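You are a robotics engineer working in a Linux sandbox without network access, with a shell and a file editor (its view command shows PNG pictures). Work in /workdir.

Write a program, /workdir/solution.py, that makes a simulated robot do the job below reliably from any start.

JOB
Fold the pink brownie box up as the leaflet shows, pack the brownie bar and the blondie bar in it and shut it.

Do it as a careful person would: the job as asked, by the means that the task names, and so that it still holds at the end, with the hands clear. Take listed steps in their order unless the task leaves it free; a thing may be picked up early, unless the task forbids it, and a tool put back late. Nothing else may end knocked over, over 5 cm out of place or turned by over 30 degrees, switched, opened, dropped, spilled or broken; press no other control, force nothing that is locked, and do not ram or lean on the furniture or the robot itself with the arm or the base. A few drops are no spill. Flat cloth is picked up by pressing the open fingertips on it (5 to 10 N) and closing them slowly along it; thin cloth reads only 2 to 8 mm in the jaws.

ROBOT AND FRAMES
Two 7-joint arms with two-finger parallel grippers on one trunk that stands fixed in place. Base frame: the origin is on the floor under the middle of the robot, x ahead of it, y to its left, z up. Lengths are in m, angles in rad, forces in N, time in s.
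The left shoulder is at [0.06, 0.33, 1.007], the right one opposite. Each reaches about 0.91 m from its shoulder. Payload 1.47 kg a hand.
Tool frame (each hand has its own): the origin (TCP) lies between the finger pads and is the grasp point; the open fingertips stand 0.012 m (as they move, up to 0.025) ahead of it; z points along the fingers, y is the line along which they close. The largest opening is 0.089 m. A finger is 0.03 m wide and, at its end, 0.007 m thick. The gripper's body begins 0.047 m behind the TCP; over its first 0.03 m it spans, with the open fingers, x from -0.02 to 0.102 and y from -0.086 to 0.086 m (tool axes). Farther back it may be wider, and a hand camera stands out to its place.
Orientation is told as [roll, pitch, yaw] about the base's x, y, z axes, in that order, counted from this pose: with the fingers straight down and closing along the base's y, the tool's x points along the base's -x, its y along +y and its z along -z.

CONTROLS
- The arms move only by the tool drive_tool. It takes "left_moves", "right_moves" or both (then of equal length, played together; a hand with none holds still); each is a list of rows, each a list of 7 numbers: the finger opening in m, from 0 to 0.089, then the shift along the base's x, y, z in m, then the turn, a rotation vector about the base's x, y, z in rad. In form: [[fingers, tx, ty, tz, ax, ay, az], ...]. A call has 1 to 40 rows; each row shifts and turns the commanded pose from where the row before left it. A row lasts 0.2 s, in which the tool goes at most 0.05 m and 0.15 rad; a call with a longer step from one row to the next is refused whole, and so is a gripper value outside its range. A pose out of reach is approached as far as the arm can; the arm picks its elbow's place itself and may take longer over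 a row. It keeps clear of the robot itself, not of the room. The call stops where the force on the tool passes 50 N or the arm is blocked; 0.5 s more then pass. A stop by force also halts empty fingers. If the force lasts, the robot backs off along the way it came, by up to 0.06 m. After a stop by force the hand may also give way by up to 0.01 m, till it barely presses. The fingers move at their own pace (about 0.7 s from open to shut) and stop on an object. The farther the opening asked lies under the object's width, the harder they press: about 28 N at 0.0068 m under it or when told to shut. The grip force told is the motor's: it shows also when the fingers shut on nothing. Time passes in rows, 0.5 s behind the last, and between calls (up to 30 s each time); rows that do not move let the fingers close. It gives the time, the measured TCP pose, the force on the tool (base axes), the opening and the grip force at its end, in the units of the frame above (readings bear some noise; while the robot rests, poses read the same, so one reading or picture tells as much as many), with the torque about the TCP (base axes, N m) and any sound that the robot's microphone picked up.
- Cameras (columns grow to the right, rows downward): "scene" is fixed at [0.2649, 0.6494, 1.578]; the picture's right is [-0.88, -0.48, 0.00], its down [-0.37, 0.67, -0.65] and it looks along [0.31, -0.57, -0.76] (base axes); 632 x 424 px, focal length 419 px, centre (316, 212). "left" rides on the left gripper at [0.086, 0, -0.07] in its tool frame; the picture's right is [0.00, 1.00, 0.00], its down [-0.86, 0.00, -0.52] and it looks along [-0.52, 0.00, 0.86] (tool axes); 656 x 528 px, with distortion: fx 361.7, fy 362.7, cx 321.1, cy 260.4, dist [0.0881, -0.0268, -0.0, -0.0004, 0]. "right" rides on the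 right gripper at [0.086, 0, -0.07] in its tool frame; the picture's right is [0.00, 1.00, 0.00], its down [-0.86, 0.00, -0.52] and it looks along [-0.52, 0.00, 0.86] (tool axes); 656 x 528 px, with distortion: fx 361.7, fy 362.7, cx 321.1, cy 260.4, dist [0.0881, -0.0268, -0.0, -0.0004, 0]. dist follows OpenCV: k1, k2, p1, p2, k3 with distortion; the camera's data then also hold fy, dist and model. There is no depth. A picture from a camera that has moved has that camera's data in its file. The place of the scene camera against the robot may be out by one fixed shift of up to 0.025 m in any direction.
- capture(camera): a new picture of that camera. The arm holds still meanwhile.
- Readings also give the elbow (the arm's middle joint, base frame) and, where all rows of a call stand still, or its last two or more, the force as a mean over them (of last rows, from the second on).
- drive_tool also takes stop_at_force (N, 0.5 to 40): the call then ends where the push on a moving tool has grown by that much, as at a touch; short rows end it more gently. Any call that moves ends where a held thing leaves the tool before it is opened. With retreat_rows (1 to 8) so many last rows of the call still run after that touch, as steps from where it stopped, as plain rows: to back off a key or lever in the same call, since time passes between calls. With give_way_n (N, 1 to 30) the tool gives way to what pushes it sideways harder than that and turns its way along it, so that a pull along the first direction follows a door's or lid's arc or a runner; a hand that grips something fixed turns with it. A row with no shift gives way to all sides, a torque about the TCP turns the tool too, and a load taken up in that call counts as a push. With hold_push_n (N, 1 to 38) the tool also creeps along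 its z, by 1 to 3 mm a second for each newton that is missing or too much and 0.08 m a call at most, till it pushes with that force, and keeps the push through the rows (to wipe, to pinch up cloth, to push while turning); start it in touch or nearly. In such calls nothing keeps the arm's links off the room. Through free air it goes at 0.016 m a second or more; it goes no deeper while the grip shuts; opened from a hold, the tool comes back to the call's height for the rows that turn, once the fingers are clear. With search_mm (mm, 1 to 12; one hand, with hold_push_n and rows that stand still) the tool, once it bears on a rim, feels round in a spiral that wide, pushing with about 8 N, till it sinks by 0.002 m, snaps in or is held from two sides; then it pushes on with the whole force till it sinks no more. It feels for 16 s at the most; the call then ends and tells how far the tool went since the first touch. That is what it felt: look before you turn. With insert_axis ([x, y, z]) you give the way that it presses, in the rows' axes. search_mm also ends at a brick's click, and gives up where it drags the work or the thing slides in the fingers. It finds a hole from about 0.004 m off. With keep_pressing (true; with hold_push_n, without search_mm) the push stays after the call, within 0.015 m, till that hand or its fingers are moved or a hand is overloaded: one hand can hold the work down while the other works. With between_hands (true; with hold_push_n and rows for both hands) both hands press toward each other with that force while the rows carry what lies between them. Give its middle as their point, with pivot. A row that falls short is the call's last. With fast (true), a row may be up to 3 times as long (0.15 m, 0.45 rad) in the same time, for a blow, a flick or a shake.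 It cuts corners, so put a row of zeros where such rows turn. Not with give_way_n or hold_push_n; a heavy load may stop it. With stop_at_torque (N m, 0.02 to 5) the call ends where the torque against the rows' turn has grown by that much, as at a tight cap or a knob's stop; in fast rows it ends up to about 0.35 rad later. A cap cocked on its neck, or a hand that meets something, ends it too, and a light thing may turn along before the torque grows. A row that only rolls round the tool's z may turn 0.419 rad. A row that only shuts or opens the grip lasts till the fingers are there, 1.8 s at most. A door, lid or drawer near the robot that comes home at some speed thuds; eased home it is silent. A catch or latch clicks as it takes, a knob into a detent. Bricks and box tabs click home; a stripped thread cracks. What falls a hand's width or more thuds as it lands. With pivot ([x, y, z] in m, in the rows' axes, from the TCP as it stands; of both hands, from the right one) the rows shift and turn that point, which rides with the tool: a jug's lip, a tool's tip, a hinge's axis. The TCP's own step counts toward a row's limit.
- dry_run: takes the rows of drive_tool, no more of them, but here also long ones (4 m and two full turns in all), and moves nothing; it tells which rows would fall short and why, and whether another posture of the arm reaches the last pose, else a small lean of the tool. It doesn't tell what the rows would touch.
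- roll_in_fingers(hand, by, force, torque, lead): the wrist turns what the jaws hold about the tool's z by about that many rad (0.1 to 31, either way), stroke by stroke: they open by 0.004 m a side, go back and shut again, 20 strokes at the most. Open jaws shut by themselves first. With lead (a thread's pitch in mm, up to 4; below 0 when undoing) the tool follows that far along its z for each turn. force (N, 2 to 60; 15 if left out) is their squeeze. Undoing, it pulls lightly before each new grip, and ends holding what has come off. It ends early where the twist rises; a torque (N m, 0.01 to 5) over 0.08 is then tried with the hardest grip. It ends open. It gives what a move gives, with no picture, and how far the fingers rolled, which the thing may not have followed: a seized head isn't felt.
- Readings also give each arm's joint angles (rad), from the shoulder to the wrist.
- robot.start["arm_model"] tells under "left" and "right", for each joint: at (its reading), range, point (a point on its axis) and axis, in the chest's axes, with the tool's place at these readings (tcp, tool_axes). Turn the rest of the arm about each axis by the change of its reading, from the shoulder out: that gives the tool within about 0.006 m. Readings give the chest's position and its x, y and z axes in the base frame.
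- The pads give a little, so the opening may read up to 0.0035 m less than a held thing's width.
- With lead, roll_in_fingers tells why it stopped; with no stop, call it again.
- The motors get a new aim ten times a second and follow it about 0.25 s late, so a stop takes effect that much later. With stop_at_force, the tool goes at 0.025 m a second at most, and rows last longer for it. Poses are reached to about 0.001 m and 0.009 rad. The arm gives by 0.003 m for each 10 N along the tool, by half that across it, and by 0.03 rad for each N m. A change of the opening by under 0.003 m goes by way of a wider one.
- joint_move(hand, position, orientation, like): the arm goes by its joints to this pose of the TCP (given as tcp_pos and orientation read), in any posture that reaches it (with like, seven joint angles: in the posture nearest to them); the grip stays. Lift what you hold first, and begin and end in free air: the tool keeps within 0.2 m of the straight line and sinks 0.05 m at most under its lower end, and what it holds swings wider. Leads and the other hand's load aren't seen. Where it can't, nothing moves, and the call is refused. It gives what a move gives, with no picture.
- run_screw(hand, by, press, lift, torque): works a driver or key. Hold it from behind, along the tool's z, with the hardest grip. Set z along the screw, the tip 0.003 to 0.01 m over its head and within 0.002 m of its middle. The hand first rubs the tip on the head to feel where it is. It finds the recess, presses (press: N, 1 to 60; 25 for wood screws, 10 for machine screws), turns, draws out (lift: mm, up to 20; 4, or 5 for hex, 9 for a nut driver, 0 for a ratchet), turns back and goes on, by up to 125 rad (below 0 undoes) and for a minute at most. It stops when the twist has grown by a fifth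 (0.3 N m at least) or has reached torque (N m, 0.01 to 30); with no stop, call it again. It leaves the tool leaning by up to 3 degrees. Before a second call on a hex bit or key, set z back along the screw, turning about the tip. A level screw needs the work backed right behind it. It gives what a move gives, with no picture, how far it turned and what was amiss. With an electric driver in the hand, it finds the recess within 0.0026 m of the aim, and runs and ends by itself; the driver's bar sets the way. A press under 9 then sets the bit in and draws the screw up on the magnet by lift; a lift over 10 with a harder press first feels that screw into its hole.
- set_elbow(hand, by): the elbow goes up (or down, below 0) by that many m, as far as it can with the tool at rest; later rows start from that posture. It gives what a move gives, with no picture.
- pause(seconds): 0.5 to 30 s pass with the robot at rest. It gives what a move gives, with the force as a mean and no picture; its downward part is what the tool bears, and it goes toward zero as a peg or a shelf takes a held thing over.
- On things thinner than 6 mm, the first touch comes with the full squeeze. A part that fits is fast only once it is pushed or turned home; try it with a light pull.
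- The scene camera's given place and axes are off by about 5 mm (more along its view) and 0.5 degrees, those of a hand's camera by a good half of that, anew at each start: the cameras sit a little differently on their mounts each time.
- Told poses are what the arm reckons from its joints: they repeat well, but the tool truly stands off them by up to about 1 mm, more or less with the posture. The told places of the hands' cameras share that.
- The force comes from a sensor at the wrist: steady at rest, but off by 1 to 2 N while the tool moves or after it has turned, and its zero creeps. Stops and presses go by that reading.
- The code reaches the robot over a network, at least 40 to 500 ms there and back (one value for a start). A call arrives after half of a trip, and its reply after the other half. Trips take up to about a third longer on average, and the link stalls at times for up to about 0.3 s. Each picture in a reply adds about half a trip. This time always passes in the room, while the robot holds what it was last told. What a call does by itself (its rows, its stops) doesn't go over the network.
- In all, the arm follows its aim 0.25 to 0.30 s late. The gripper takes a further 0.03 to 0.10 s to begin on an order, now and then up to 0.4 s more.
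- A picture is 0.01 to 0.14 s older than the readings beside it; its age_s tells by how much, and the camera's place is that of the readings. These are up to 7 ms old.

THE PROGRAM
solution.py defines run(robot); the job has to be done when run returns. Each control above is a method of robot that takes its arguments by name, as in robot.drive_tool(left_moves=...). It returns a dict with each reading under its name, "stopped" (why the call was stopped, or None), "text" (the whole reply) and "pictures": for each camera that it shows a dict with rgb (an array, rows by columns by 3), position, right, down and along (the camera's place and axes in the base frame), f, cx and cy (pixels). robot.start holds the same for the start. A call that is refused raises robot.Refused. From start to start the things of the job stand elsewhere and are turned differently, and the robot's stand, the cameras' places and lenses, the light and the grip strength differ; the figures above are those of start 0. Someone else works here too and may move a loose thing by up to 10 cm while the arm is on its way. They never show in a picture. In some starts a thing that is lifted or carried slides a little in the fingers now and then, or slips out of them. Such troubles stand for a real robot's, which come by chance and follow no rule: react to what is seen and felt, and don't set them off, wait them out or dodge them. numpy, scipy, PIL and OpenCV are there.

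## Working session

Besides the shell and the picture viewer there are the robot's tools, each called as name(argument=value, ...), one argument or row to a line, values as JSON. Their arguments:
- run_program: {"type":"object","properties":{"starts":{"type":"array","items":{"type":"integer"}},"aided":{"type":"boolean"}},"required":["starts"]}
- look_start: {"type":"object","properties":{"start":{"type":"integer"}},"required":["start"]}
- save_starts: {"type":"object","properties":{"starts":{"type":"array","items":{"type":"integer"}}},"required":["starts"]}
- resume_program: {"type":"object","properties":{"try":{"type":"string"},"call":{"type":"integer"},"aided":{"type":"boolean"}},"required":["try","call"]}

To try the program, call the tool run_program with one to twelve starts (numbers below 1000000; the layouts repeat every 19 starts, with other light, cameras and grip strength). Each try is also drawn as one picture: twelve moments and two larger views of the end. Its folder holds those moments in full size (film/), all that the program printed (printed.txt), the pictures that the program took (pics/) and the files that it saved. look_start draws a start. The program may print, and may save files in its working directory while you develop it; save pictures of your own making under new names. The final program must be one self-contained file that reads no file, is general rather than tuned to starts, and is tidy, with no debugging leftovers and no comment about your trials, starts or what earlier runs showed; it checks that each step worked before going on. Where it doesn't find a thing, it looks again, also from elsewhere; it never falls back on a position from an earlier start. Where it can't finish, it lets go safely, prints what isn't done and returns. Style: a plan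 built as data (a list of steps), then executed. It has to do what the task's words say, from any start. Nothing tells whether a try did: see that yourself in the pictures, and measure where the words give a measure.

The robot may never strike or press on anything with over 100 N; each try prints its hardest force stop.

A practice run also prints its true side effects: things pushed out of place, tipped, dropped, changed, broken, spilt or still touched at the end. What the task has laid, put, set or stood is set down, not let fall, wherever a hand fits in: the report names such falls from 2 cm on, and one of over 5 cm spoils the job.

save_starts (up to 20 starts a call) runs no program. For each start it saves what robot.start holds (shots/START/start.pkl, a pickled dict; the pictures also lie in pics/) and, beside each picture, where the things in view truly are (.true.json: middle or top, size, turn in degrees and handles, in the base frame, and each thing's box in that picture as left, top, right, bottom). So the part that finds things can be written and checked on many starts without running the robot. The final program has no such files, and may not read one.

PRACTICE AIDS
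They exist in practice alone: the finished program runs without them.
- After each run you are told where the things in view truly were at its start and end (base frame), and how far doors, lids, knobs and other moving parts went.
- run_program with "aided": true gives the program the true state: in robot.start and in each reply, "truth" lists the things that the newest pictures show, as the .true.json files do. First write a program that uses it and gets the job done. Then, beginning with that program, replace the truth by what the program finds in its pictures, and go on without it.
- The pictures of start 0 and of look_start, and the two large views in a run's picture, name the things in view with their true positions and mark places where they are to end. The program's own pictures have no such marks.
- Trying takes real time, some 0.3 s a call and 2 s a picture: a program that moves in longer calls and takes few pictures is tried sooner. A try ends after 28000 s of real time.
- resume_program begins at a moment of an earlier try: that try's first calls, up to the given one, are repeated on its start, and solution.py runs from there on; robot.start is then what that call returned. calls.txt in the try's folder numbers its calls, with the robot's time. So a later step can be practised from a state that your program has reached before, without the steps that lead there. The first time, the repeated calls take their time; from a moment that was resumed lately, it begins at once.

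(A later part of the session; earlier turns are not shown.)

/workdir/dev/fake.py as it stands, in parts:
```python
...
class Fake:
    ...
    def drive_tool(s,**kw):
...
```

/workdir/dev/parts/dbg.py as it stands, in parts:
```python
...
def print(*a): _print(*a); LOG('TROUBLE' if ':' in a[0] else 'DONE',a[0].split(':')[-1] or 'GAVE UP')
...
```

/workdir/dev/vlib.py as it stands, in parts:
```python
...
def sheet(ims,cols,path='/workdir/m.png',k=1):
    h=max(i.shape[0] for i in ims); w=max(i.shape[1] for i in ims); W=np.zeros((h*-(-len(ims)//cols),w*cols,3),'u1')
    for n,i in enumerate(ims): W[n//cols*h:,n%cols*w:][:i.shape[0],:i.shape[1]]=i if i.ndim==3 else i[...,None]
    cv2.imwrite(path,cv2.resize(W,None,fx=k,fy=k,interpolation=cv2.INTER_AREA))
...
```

View /workdir/m.png

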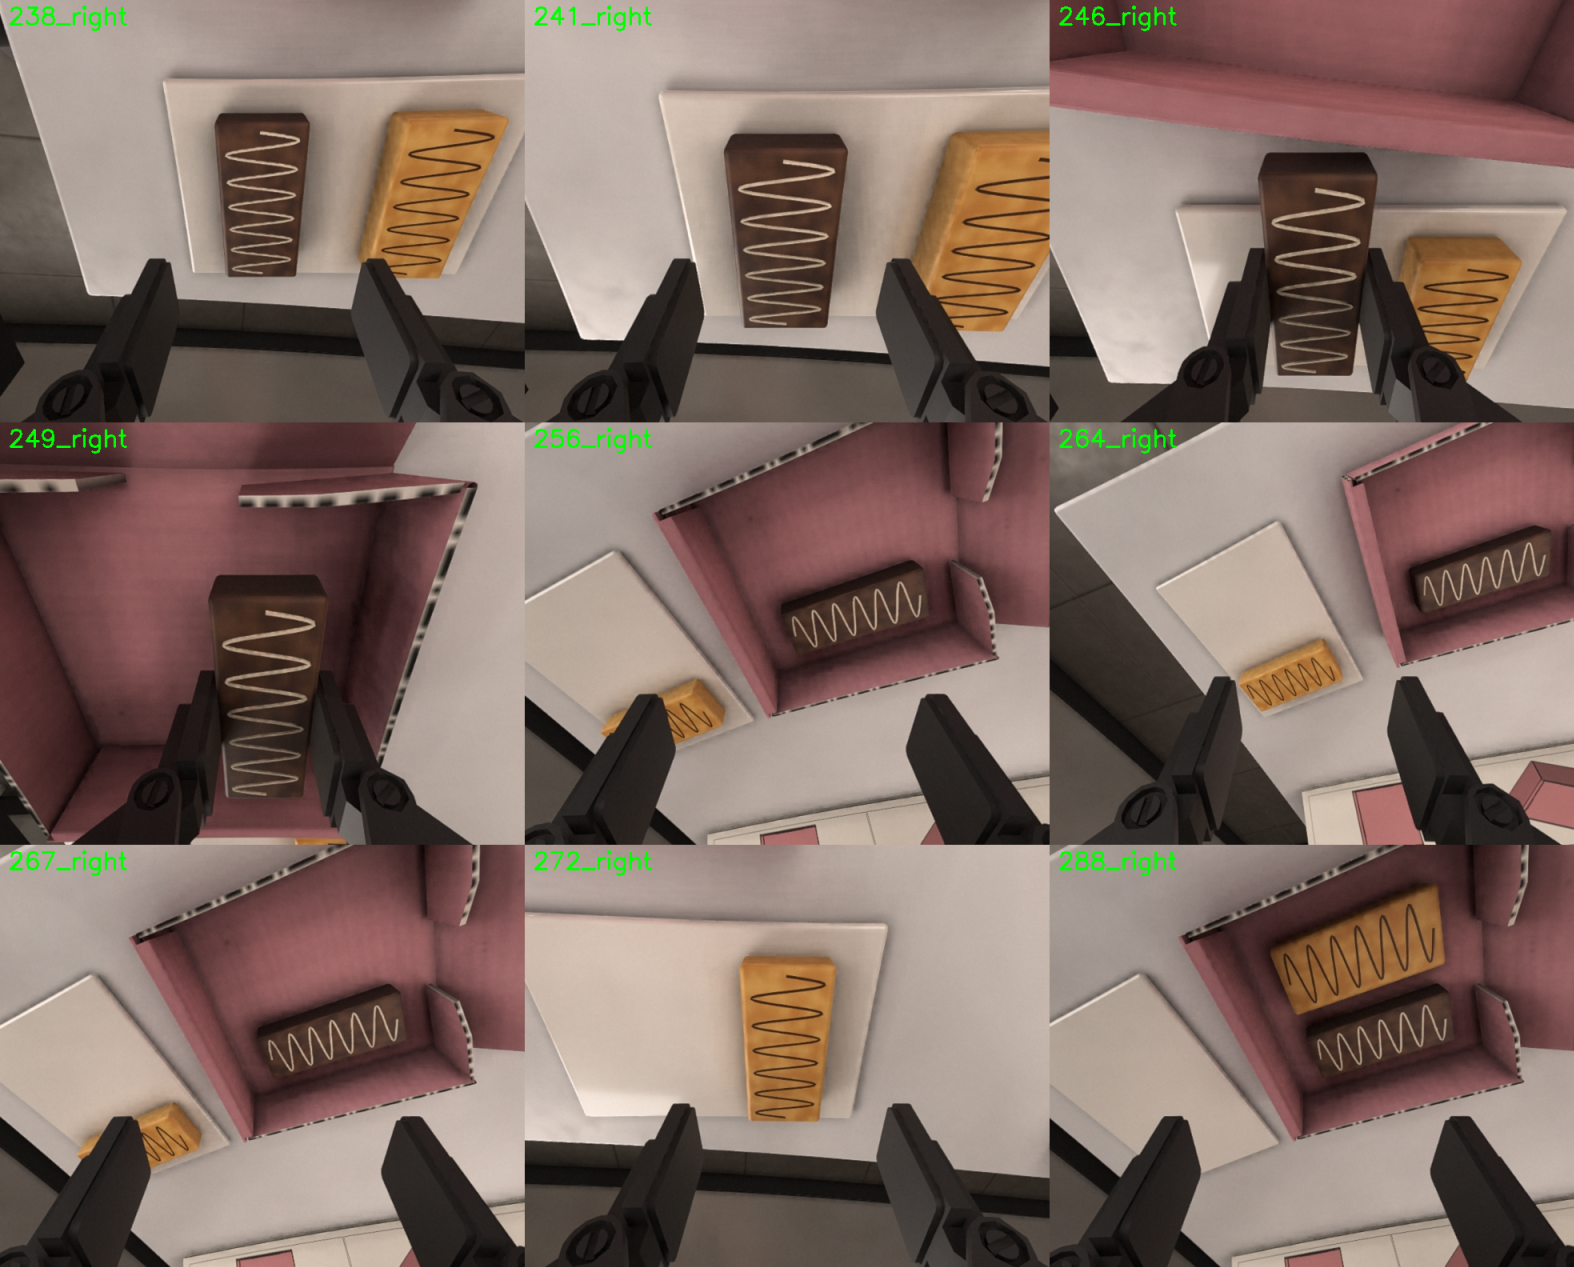

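```bash
cd /workdir/dev; ls ../runs/082_start97/pics | grep right.png | tail -16 | tr '\n' ' '; cat > /tmp/a.py <<'E'
from vlib import *
ims=[]
for r,idx in (('99',(-13,-12,-11,-5)),('97',(-11,-10,-9,-4))):
    fs=sorted(glob.glob(f'/workdir/runs/082_start{r}/pics/*_right.png'))
    print([f[-13:-10] for f in fs[-16:]])
E
python3 - < /tmp/a.py
```

```text
221_right.png 235_right.png 240_right.png 243_right.png 249_right.png 252_right.png 257_right.png 261_right.png 264_right.png 270_right.png 273_right.png 279_right.png 284_right.png 290_right.png 296_right.png 310_right.png ['238', '241', '246', '249', '256', '264', '267', '272', '275', '280', '283', '288', '293', '299', '305', '319']
['221', '235', '240', '243', '249', '252', '257', '261', '264', '270', '273', '279', '284', '290', '296', '310']
```

```bash
cd /workdir/dev; cat > /tmp/a.py <<'E'
from vlib import *
ims=[]
for r,fs in (('99',('246','249','256')),('97',('249','252','257'))):
  for f in fs:
    im=cv2.imread(f'/workdir/runs/082_start{r}/pics/{f}_right.png'); cv2.putText(im,r+' '+f,(10,30),0,1,(0,255,0),2); ims.append(im)
sheet(ims,3,k=0.8)
E
python3 - < /tmp/a.py; cat gz.py
```

```text
import numpy as np,re
from scipy.spatial.transform import Rotation as R
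def run(robot):
    R0=R.from_euler('xyz',robot.start['right_orientation']); ax,ay,az=R0.as_matrix().T
    st={'W':46.,'cur':np.zeros(3),'rot':R.identity()}
    def show(r):
        m=r['stopped'] and re.search(r'row (\d+)',r['stopped'])
        return f"{r['right_gripper_force']:.0f}"+(f"S{m.group(1) if m else ''}" if r['stopped'] else '')
    def raw(*gaps,dz=0,**k):
        t=st.get('t',0); r=robot.drive_tool(right_moves=[[float(g)/1e3,0,0,dz/1e3,0,0,0] for g in gaps],**k) if gaps else robot.pause(seconds=.5); st['t']=r['t']
        if r['stopped'] and 'said' not in st: st['said']=1; print(r['stopped'])
        return f"{r['right_gripper_width']*1e3-st['W']:.1f}/{show(r)}/{r['t']-t:.1f}"
    home=np.array(robot.start['right_tcp_pos'])*1e3
    def goto(g,a=0,c=0,z=0,tilt=0,roll=0,yaw=0):
        r=robot.drive_tool(right_moves=[[g/1e3,0,0,0,0,0,0]]*2)
        d=home+a*ax+c*ay+z*az-np.array(r['right_tcp_pos'])*1e3
        w=(R.from_rotvec(np.radians(tilt*ay+roll*ax+yaw*az))*R0*R.from_euler('xyz',r['right_orientation']).inv()).as_rotvec()
        robot.drive_tool(right_moves=[[g/1e3,*map(float,d/4e3),*map(float,w/4)]]*4+[[g/1e3,0,0,0,0,0,0]]*2)
    def px():
        g=np.asarray(robot.capture(camera='right')['pictures']['right']['rgb'],float)[215:265,200:450,2]; w=[]
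        for row in g:
            hi=np.median(np.r_[row[:12],row[-12:]]); lo=np.percentile(row,20); d=np.clip((hi-row)/(hi-lo),0,1); i=np.nonzero(d>.5)[0]
            a,b=i[0],i[-1]; w.append(d[a-3:a+3].sum()+d[b-2:b+4].sum()+b-a-5)
        return np.median(w)
    unit=46/px(); W=46
    for name,n,pose,f in PATTERNS:
        o=[]
        for rep in range(n//4):
            goto(W+6,**pose)
            for k in range(4):
                o.append(f(raw,round(W,1))); raw(*[round(W,1)+4]*3)
            goto(W+6); w=px()*unit; o.append(f'[{w-W:.1f}]'); W=w; st['W']=w
        print(name,round(W,1),*o)
```

View /workdir/m.png

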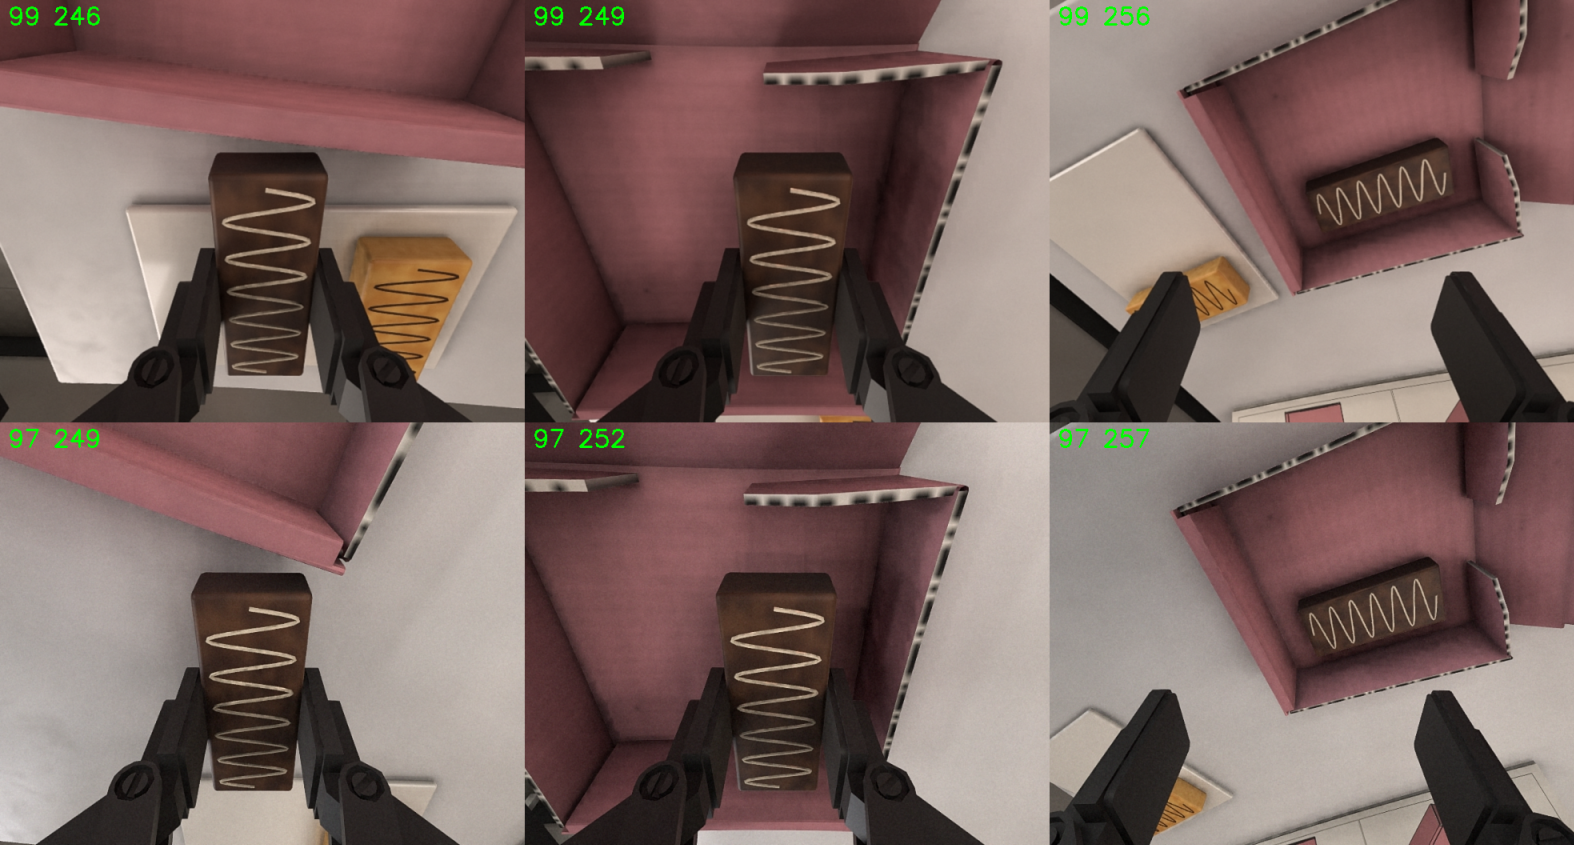

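```bash
cd /workdir; cp -r dev/parts dev/parts_082; cp solution.py dev/solution_082.py
cat > solution.py <<'E'
import numpy as np
def run(robot):
    def show(n,r):
        print(n, 't',round(r['t'],1),'z',round(r['right_tcp_pos'][2]*1e3,1),'open',round(r['right_gripper_width']*1e3,1),'grip',r['right_gripper_force'],'F',r['right_wrist_force'],r.get('stopped'))
    def mv(g,dz,n): show(f'{g} {dz}',robot.drive_tool(right_moves=[[g/1e3,0,0,dz/1e3/n,0,0,0]]*n))
    show('start',robot.start)
    mv(35,-16,1); mv(35,-14,4)
    for extra in (0,0,1,1,2,2,3,3,4):
        mv(35,14,4); mv(35,-14-extra,4)
        if extra: mv(35,extra,1)
    mv(53,0,7); robot.capture(camera='right')
    raise SystemExit
E
```

```text
(no output)
```

resume_program(
  try="082_start99",
  call=216,
)

```text
start 99: the program ran to its end; ended at 458 s after 29 calls; force stops 0; side effects: bake brownie broken; picture: runs/083_start99/film.png
truly, at the start (base frame, m): pink brownie box middle [0.489, 0.17, 0.785], turned 35.0 degrees; brownie bar middle [0.477, -0.096, 0.8], turned -85.0 degrees; pink brownie box inside top [0.488, 0.171, 0.787], turned 35.0 degrees; blondie bar middle [0.567, -0.088, 0.8], turned -85.0 degrees; pink brownie box back wall middle [0.429, 0.256, 0.785], turned to -0.0 degrees (shut 90.0, open 0.0); pink brownie box left side middle [0.407, 0.112, 0.785], turned to 0.0 degrees (shut 90.0, open 0.0); pink brownie box left back ear middle [0.346, 0.198, 0.785], turned to 0.0 degrees (shut 90.0, open 0.0); pink brownie box right side middle [0.572, 0.227, 0.785], turned to -0.0 degrees (shut 90.0, open 0.0); pink brownie box right back ear middle [0.511, 0.313, 0.785], turned to 0.0 degrees (shut 90.0, open 0.0); pink brownie box front wall middle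 [0.55, 0.083, 0.785], turned to -0.0 degrees (shut 90.0, open 0.0); pink brownie box lid middle [0.371, 0.339, 0.785], turned to -0.0 degrees (shut 90.0, open 0.0); pink brownie box left front ear middle [0.468, 0.024, 0.785], turned to -0.0 degrees (shut 90.0, open 0.0); serving slab middle [0.522, -0.092, 0.787], turned -85.0 degrees; pink brownie box left lid wing middle [0.295, 0.289, 0.785], turned to 0.0 degrees (shut 90.0, open 0.0); pink brownie box wall top middle [0.565, 0.06, 0.785], turned to -0.0 degrees (shut 90.0, open 0.0); pink brownie box right lid wing middle [0.443, 0.393, 0.785], turned to 0.0 degrees (shut 90.0, open 0.0)
truly, at the end (base frame, m): pink brownie box middle [0.493, 0.102, 0.785], turned -2.0 degrees; brownie bar middle [0.523, 0.103, 0.797], turned -92.0 degrees; pink brownie box inside top [0.493, 0.104, 0.787], turned -2.0 degrees; blondie bar middle [0.567, -0.088, 0.8], turned -85.0 degrees; pink brownie box right side middle [0.57, 0.099, 0.809], turned to 89.1 degrees (shut 90.0, open 0.0); pink brownie box right back ear middle [0.545, 0.177, 0.809], turned to 93.4 degrees (shut 90.0, open 0.0); pink brownie box inner wall middle [0.49, 0.027, 0.81], turned to 90.7 degrees (shut 90.0, open 0.0); pink brownie box right front ear middle [0.538, 0.022, 0.81], turned to 89.6 degrees (shut 90.0, open 0.0); pink brownie box wall top middle [0.49, 0.023, 0.833], turned to 88.4 degrees (shut 90.0, open 0.0); pink brownie box front wall middle [0.49, 0.02, 0.809], turned to 89.4 degrees (shut 90.0, open 0.0); pink brownie box lid flap middle [0.5, 0.31, 0.941], turned to 89.7 degrees (shut 90.0, open 0.0); pink brownie box back wall middle [0.496, 0.202, 0.801], turned to 40.8 degrees (shut 90.0, open 0.0); pink brownie box left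 side middle [0.416, 0.104, 0.809], turned to 89.1 degrees (shut 90.0, open 0.0); pink brownie box left back ear middle [0.445, 0.182, 0.809], turned to 90.0 degrees (shut 90.0, open 0.0); pink brownie box left front ear middle [0.442, 0.025, 0.81], turned to 89.6 degrees (shut 90.0, open 0.0); pink brownie box lid middle [0.498, 0.272, 0.872], turned to 5.9 degrees (shut 90.0, open 0.0)
truly, parts that move: pink brownie box back wall turns from 90 (shut) to 0 (open) degrees: -0 at the start, -0.1 to 90.5 on the way, 40.8 at the end; pink brownie box left side turns from 90 (shut) to 0 (open) degrees: 0 at the start, 0 to 135 on the way, 89.1 at the end; pink brownie box left back ear turns from 90 (shut) to 0 (open) degrees: 0 at the start, -1.4 to 156.7 on the way, 90 at the end; pink brownie box right side turns from 90 (shut) to 0 (open) degrees: -0 at the start, -0 to 132.2 on the way, 89.1 at the end; pink brownie box right back ear turns from 90 (shut) to 0 (open) degrees: 0 at the start, 0 to 163.5 on the way, 93.4 at the end; pink brownie box front wall turns from 90 (shut) to 0 (open) degrees: -0 at the start, -0 to 90.5 on the way, 89.4 at the end; pink brownie box lid turns from 90 (shut) to 0 (open) degrees: -0 at the start, -1 to 18.6 on the way, 5.9 at the end; pink brownie box left front ear turns from 90 (shut) to 0 (open) degrees: -0 at the start, -1.5 to 155.5 on the way, 89.6 at the end
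start t 415.7 z 846.9 open 35.3 grip 1.7 F [-0.5, -1.3, -1.8] None
35 -16 t 416.6 z 831.4 open 35.3 grip 1.8 F [-1.0, -1.3, -1.3] None
35 -14 t 418.1 z 817.6 open 35.3 grip 2.3 F [-1.2, -1.7, -1.1] None
35 14 t 419.5 z 830.3 open 35.3 grip 2.6 F [-1.2, -1.6, -2.0] None
35 -14 t 421.0 z 817.5 open 35.6 grip 1.7 F [-1.6, -1.4, -0.3] None
35 14 t 422.4 z 830.6 open 35.3 grip 2.3 F [-1.1, -1.1, -2.1] None
35 -14 t 423.9 z 817.3 open 35.3 grip 1.7 F [-1.2, -1.3, -0.7] None
35 14 t 425.3 z 831.4 open 35.3 grip 2.8 F [-0.8, -1.1, -1.7] None
35 -15 t 426.8 z 816.9 open 35.6 grip 2.1 F [-0.9, -1.3, 0.6] None
35 1 t 427.6 z 816.7 open 35.6 grip 1.6 F [-0.2, -1.2, -0.9] None
35 14 t 429.1 z 830.7 open 35.3 grip 2.5 F [-0.9, -1.3, -1.2] None
35 -15 t 430.6 z 816.6 open 35.6 grip 2.5 F [-1.3, -1.9, -0.5] None
35 1 t 431.4 z 816.6 open 35.6 grip 1.7 F [-1.3, -1.8, -0.8] None
35 14 t 432.9 z 831.2 open 35.3 grip 1.6 F [-0.7, -1.4, -2.1] None
35 -16 t 434.3 z 815.8 open 35.6 grip 2.4 F [-0.7, -1.2, 1.1] None
35 2 t 435.9 z 816.6 open 35.3 grip 2.1 F [-0.6, -0.8, -2.1] None
35 14 t 438.2 z 831.0 open 35.3 grip 2.2 F [-0.7, -1.0, -2.0] None
35 -16 t 440.4 z 814.6 open 35.6 grip 2.5 F [-1.1, -0.8, 1.3] None
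35 2 t 442.1 z 816.6 open 35.3 grip 2.0 F [-0.7, -0.7, -1.9] None
35 14 t 443.5 z 831.3 open 35.3 grip 2.0 F [-0.3, -1.0, -1.7] None
35 -17 t 445.0 z 814.1 open 35.6 grip 1.7 F [-1.3, -1.5, -1.2] None
35 3 t 445.9 z 817.1 open 35.3 grip 1.7 F [-1.3, -1.4, -1.9] None
35 14 t 447.3 z 830.6 open 35.3 grip 2.2 F [-0.7, -0.8, -2.0] None
35 -17 t 448.8 z 813.8 open 35.6 grip 2.0 F [-0.8, -1.2, -1.6] None
35 3 t 449.7 z 817.3 open 35.3 grip 1.6 F [-0.8, -1.0, -1.7] None
35 14 t 451.1 z 831.2 open 35.3 grip 2.0 F [-0.9, -1.2, -2.2] None
35 -18 t 453.4 z 813.7 open 35.6 grip 2.0 F [-1.2, -1.6, 1.1] None
35 4 t 455.0 z 817.0 open 35.3 grip 2.0 F [-1.2, -1.0, -2.0] None
53 0 t 457.3 z 817.0 open 53.3 grip 0.1 F [-1.1, -1.1, -1.0] None
```

```bash
cd /workdir; cat dev/parts/dbg.py; for r in runs/081_start*; do echo $r; grep -n "pack the brownie" $r/log.txt | head -2; done | head -6; sed -n '/pack the brownie/,/pack the blondie/p' runs/081_start76/log.txt | cut -c1-220
```

```text
np.set_printoptions(precision=1,suppress=True,linewidth=200)
import sys,pickle
SH={'left side':'LS','right side':'RS','left front ear':'LFE','right front ear':'RFE','left back ear':'LBE','right back ear':'RBE','front wall':'FW','wall top':'WT','inner wall':'IW','back wall':'BW','lid':'LID','left lid wing':'LW','right lid wing':'RW','lid flap':'FL'}
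def LOG(*a): print(*a,file=open('log.txt','a'))
def truth(rig): return {t['name']:t for t in rig.reply.get('truth',[])}
def true_frame(rig):
    T=truth(rig); b=T.get('pink brownie box')
    if b is None: return None
    M={'left side':(-76.2,0.4),'right side':(76.2,0.4),'front wall':(0,-81.5),'back wall':(0,81.5)}
    P=[(M[k],T['pink brownie box '+k]['pivot'][:2]) for k in M if 'pink brownie box '+k in T]+[((0,0),b['centre'][:2])]
    a=np.array([complex(*p[0]) for p in P]); c=np.array([complex(*p[1]) for p in P])*1e3
    y=np.degrees(np.angle(np.sum((c-c.mean())*np.conj(a-a.mean())))) if len(P)>2 else b['yaw']
    y=np.clip(y,b['yaw']-.5,b['yaw']+.5); o=c.mean()-a.mean()*np.exp(1j*np.radians(y))
    return Frame(vec(o.real,o.imag,783.8),float(y))
_seen={}; _job=[]; _calls=[0]; _pics={}
def jobstate(j):
    fl=lambda d:{k:float(v) for k,v in d.items()}
    return dict(box=fl(j.box.state),bars={n:fl(b.state) for n,b in j.bars.items()},cams={n:(c.mount.tolist(),None if c.white is None else c.white.tolist()) for n,c in j.cameras.items()},
      place=j.place and (j.place.origin.tolist(),float(j.place.yaw)),rest={k:(v.item() if hasattr(v,'item') else v) for k,v in vars(j).items() if k not in('rig','box','bars','cameras','place')})
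def logstate(rig,hands,tag):
    frame=_job[0].box.frame
    T=truth(rig); o=f"{rig.reply['t']:.0f} #{_calls[0]} {tag} "+' '.join(f"{h[0]}{frame.into(rig.tip(h))}g{rig.opening(h):.0f} F{frame.rot.inv().apply(rig.force(h)).round()}" for h in hands)
    for h in HANDS:
        if h not in hands and rig.arms[h].pose.push.any(): o+=f" {h[0]}F{frame.rot.inv().apply(rig.force(h)).round()}"
        if rig.reply[h+'_elbow'][2]<1.02: o+=f" ELBOW{h[0]}{rig.reply[h+'_elbow'][2]}"
    f=true_frame(rig)
    if f and T['pink brownie box']['tilt']>1: o+=f" tilt{T['pink brownie box']['tilt']}"
    if f and 'pink brownie box back wall' not in T and 'pink brownie box lid' in T:
        t=T['pink brownie box lid']; c=f.into(vec(*t['centre'])*1e3); a=np.radians(t['now'])
        T['pink brownie box back wall']={'now':float(np.degrees(np.arctan2(c[2]-1.4,c[1]-81.5)-np.arctan2(76.5*np.sin(a),48+76.5*np.cos(a))))}
    for k,v in SH.items():
        t=T.get('pink brownie box '+k)
        if t and abs(t['now']-_seen.get(v,0))>1.5: _seen[v]=t['now']; o+=f" {v}={t['now']:.0f}"
    LOG(re.sub(r'\.(?=[ \]])|(?<=[ \[]) +| +(?=\])','',o),*[l[:150] for l in rig.reply['text'].split('\n') if not l.startswith(('t:','stops so','left_','right_','left joints','right joints','chest','truth'))])
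    open('joints.txt','a').write(repr({**{k:v for k,v in rig.reply.items() if k not in('text','pictures','arm_model')},'tag':tag,'call':_calls[0],'job':jobstate(_job[0]),'cmd':{h:(a.tcp.tolist(),a.rot.as_rotvec().tolist(),a.pose.tip.tolist(),float(a.pose.gap),a.pose.push.tolist()) for h,a in rig.arms.items()}})+'\n')
_go=Rig.go
def _logged(self,frame,**ways):
    f=sys._getframe(1)
    if f.f_code.co_name=='go': f=f.f_back
    try: _go(self,frame,**ways)
    finally: logstate(self,[h for h in HANDS if h in ways],f.f_code.co_name)
Rig.go=_logged
_views=Job.views
def _saved(self,*names):
    _pics.clear(); v=_views(self,*names); f=true_frame(self.rig)
    open('looks.txt','a').write(repr(dict(call=_calls[0],tag=sys._getframe(1).f_code.co_name,pics=dict(_pics),q={h:a.joints.tolist() for h,a in self.rig.arms.items()},job=jobstate(self),expected=[{k:float(v) for k,v in g.items()} for g in sys._getframe(1).f_locals.get('guesses',())],
       true=f and [*f.origin.tolist(),f.yaw],angles=dict(_seen),bars={k:t for k,t in truth(self.rig).items() if k.endswith(' bar')}))+'\n'); return v
Job.views=_saved
def poserr():
    j=_job[0]; f=true_frame(j.rig); g=j.box.frame
    return f"at{g.origin}{g.yaw:.1f}"+(f" ERR{f.into(g.origin)}{g.yaw-f.yaw:.1f}" if f else '')
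_track=track
_fit=fit; _fits=[]
def fit(*a,**k):
    r=_fit(*a,**k); _fits.append((int(r[0].sum()),int(r[1].sum()))); return r
def track(box,views,*g,**k):
    _fits.clear(); r=_track(box,views,*g,**k); LOG('  SEE',poserr(),{k:round(box.state[k]) for k in (g[0] if g else ())},'' if r else 'NOFIT',_fits[1::2]); return r
_find_bar=find_bar
def find_bar(bar,*a):
    r=_find_bar(bar,*a); t=truth(_job[0].rig).get(bar.name+' bar')
    LOG('  BAR',bar.name,r,bar.frame.origin,round(bar.frame.yaw),t and f"ERR{bar.frame.origin-vec(*t['centre'])*1e3}{(bar.frame.yaw-t['yaw']+90)%180-90:.0f} tilt{t['tilt']}"); return r
class Counted:
    def __init__(s,r): s._r=r; s.start=dict(r.start); s.Refused=r.Refused
    def __getattr__(s,k):
        def f(**kw):
            _calls[0]+=1
            if k=='capture': _pics[kw['camera']]=_calls[0]
            return getattr(s._r,k)(**kw)
        return f
def make(robot):
    robot=Counted(robot)
    if RESUME: robot.start.setdefault('arm_model',RESUME['arm_model']); _calls[0]=RESUME['call']
    job=Job(robot); _job.append(job)
    if RESUME:
        for h,a in job.rig.arms.items():
            c=RESUME['cmd'][h]; a.tcp=vec(*c[0]); a.rot=Rotation.from_rotvec(c[1]); a.pose=Pose(vec(*c[2]),a.rot,c[3],vec(*c[4]))
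        s=RESUME['job']; job.box.state=s['box']; vars(job).update(s['rest']); job.place=s['place'] and Frame(vec(*s['place'][0]),s['place'][1])
        for n in job.bars: job.bars[n].state=s['bars'][n]
        job.cameras.update({n:Camera(vec(*m),np.float32(w)) for n,(m,w) in s['cams'].items()})
    return job
_carry=carry_out
def carry_out(job,step):
    LOG('STEP',PLAN.index(step),step.title); r=_carry(job,step)
    if r and step is PLAN[0]: LOG('  SURVEY',poserr(),'edge',round(job.table_edge),'leaflet',round(min(job.leaflet,9999)),*[c.mount for c in job.cameras.values()])
    return r
_print=print
def LOG(*a): _print(*a,file=open('log.txt','a'))
def print(*a): _print(*a); LOG('TROUBLE' if ':' in a[0] else 'DONE',a[0].split(':')[-1] or 'GAVE UP')
def play(job,steps):
    for step in steps:
        if not carry_out(job,step): job.let_go(); job.rise(110); print('Not done:',step.title); return
    print('done')
runs/081_start76
171:STEP 15 pack the brownie bar
runs/081_start77
171:STEP 15 pack the brownie bar
runs/081_start78
171:STEP 15 pack the brownie bar
STEP 15 pack the brownie bar
390 #201 pack l[-0.4 250.8 224.5]g60 F[-6 -2 1] rF[-0 -0 22]
396 #202 close_in r[256.7 -224.9 81.2]g70 F[0 0 -0]
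  BAR brownie True [ 741.  -129.2  799.9] -92 None
398 #205 descend r[256.9 -222.1 43.2]g70 F[-0 0 1]
  BAR brownie True [ 740.7 -129.4  799.9] -92 None
399 #208 descend r[256.8 -222.7 20.4]g70 F[0 0 0]
404 #210 carry r[158 -125.2 41.5]g38 F[0 -0 -0]
  SEE at[492.1 105.1 783.9]-1.8 {}  [(186, 196), (187, 196)]
409 #213 carry r[29.5 0.6 40.4]g38 F[-0 -0 -1]
  SEE at[492.7 105.4 783.9]-1.6 {}  [(180, 192), (180, 192)]
410 #216 set_down r[29.8 0.8 24.5]g38 F[-0 -0 -1]
412 #217 set_down r[30.1 1.2 12.5]g38 F[-0 0 3]
418 #219 packed r[-0.8 -39 129.6]g88 F[-0 0 0]
  BAR brownie True [521.2 102.8 796.7] -94 None
STEP 16 pack the blondie bar
```

```bash
cd /workdir; cat > /tmp/a.py <<'E'
import glob,numpy as np
array=np.array; inf=np.inf
def Frame(**k): return k
for d in sorted(glob.glob('/workdir/runs/0[4-8]*_start*')):
    try: L=[eval(l) for l in open(d+'/joints.txt')]
    except Exception as e: continue
    o=[]
    for l in L:
        if l['tag'] in('carry','put_in') and 30<l['right_gripper_width']*1e3<47:
            s=f"{l['cmd']['right'][3]:.1f}:{l['right_gripper_width']*1e3:.1f}/{l['right_gripper_force']:.0f}"
            o.append(s)
    if o: print(d.split('/')[-1],*o[:5])
E
python3 - < /tmp/a.py
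```

```text
044_start1 38.0:38.8/3 38.0:38.8/2 38.0:38.8/3 38.0:43.2/16 38.0:43.2/15
044_start11 38.0:39.2/3 38.0:39.2/4 38.0:39.2/4 38.0:43.3/16 38.0:43.3/16
044_start2 38.0:39.1/4 38.0:39.1/3 38.0:39.1/4 38.0:42.8/15 38.0:42.8/16
044_start3 38.0:39.5/4 38.0:39.5/4 38.0:39.5/4 38.0:43.2/13 38.0:43.2/14
044_start4 38.0:39.3/4 38.0:39.3/4 38.0:39.3/3 38.0:43.2/14 38.0:43.2/13
044_start5 38.0:39.3/4 38.0:39.3/4 38.0:39.3/4 38.0:43.2/16 38.0:43.2/16
044_start8 38.0:39.1/4 38.0:39.1/3 38.0:39.1/3 38.0:43.3/13 38.0:43.3/13
049_start10 34.0:36.8/7 34.0:36.8/6 34.0:36.8/7 38.0:43.2/15 38.0:43.2/14
049_start15 34.0:35.6/7 34.0:35.6/8 34.0:35.6/8 38.0:43.2/16 38.0:43.2/16
049_start18 34.0:35.6/8 34.0:35.6/8 34.0:35.6/8 38.0:42.8/17 38.0:42.8/17
049_start6 34.0:36.5/7 34.0:36.5/7 34.0:36.5/8 38.0:43.1/16 38.0:43.1/16
052_start19 35.0:37.6/7 35.0:37.6/7 38.0:43.2/16 38.0:43.2/16
052_start24 35.0:37.2/7 35.0:37.2/6 35.0:37.2/6 38.0:43.2/16 38.0:43.2/16
052_start26 35.0:37.2/6 35.0:37.2/6 38.0:43.2/15 38.0:43.2/14
052_start31 35.0:37.2/6 35.0:37.2/6 35.0:37.2/6 35.0:37.2/5 38.0:43.2/15
052_start32 35.0:38.0/7 35.0:38.0/7 38.0:43.3/13 38.0:43.3/14
052_start33 35.0:36.9/7 35.0:36.9/7 38.0:43.2/17 38.0:43.2/17
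052_start35 35.0:37.2/5 35.0:37.2/6 38.0:38.0/0 38.0:38.0/0 38.0:43.3/13
052_start36 35.0:37.2/6 35.0:37.2/7 38.0:42.8/15 38.0:42.8/15
054_start30 35.0:37.4/6 35.0:37.4/6 38.0:43.0/16 38.0:43.0/16
054_start39 35.0:36.9/7 35.0:36.9/8 38.0:43.1/14 38.0:43.1/14
054_start40 35.0:37.2/6 35.0:37.2/6 38.0:43.2/14 38.0:43.2/15
054_start41 35.0:37.1/7 35.0:37.1/6 38.0:43.2/13 38.0:43.2/14
054_start42 35.0:37.2/6 35.0:37.2/6 38.0:43.3/14 38.0:43.3/13
054_start44 35.0:37.6/6 35.0:37.6/6 38.0:43.5/12 38.0:43.5/11
054_start46 35.0:37.2/6 35.0:37.2/7 38.0:43.2/16 38.0:43.2/16
054_start47 35.0:36.7/6 35.0:36.7/6 38.0:43.2/16 38.0:43.2/16
054_start48 35.0:37.2/6 35.0:37.2/7 38.0:43.3/16 38.0:43.3/16
055_start46 34.9:35.5/4 34.9:35.5/4 38.0:43.2/16 38.0:43.2/17
061_start46 37.5:38.9/4 37.5:38.9/4 37.5:43.2/16 37.5:43.2/16
078_start67 41.5:41.6/2 41.5:41.6/2 41.5:44.0/7 41.5:44.0/7
078_start68 41.5:42.1/1 41.5:42.1/2 41.5:43.6/9 41.5:43.6/9
078_start69 41.5:42.2/1 41.5:42.2/2 41.5:44.0/7 41.5:44.0/7
078_start70 41.5:42.5/2 41.5:42.1/2 41.5:42.1/2 41.5:42.1/2 41.5:42.9/3
078_start71 41.5:41.8/2 41.5:41.8/1 41.5:44.0/8 41.5:44.0/8
078_start72 41.5:42.0/2 41.5:42.0/2 41.5:44.1/6 41.5:44.1/7
078_start73 41.5:41.5/1 41.5:41.5/2 41.5:41.5/2 41.5:42.0/1 41.5:41.5/0
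078_start75 41.5:41.7/1 41.5:41.7/2 41.5:44.0/6 41.5:44.0/6
078_start85 41.5:42.3/1 41.5:42.3/1 41.5:44.1/6 41.5:44.1/7
081_start76 35.0:37.5/8 35.0:37.5/7 38.0:43.2/16 38.0:43.2/16
081_start77 35.0:37.1/7 35.0:37.1/7 38.0:43.2/13 38.0:43.2/13
081_start78 35.0:36.7/6 35.0:36.7/6 38.0:43.2/16 38.0:43.2/16
081_start79 35.0:37.2/7 35.0:37.2/7 38.0:43.2/16 38.0:43.2/16
081_start80 35.0:36.5/6 35.0:36.5/6 38.0:42.8/18 38.0:42.8/19
081_start81 35.0:36.9/5 35.0:36.9/6 38.0:42.3/15 38.0:42.3/15
081_start82 35.0:37.6/6 35.0:37.6/7 38.0:43.2/13 38.0:43.2/12
081_start83 35.0:37.1/7 35.0:37.1/6 38.0:43.2/16 38.0:43.2/16
081_start84 35.0:36.4/6 35.0:36.4/7 38.0:42.8/17 38.0:42.8/16
081_start86 35.0:37.7/6 35.0:37.7/6 38.0:43.2/13 38.0:43.2/13
081_start87 35.0:38.0/7 35.0:38.0/6 38.0:43.6/12 38.0:43.6/11
081_start88 35.0:36.7/6 35.0:36.7/6 38.0:43.1/16 38.0:43.1/16
```

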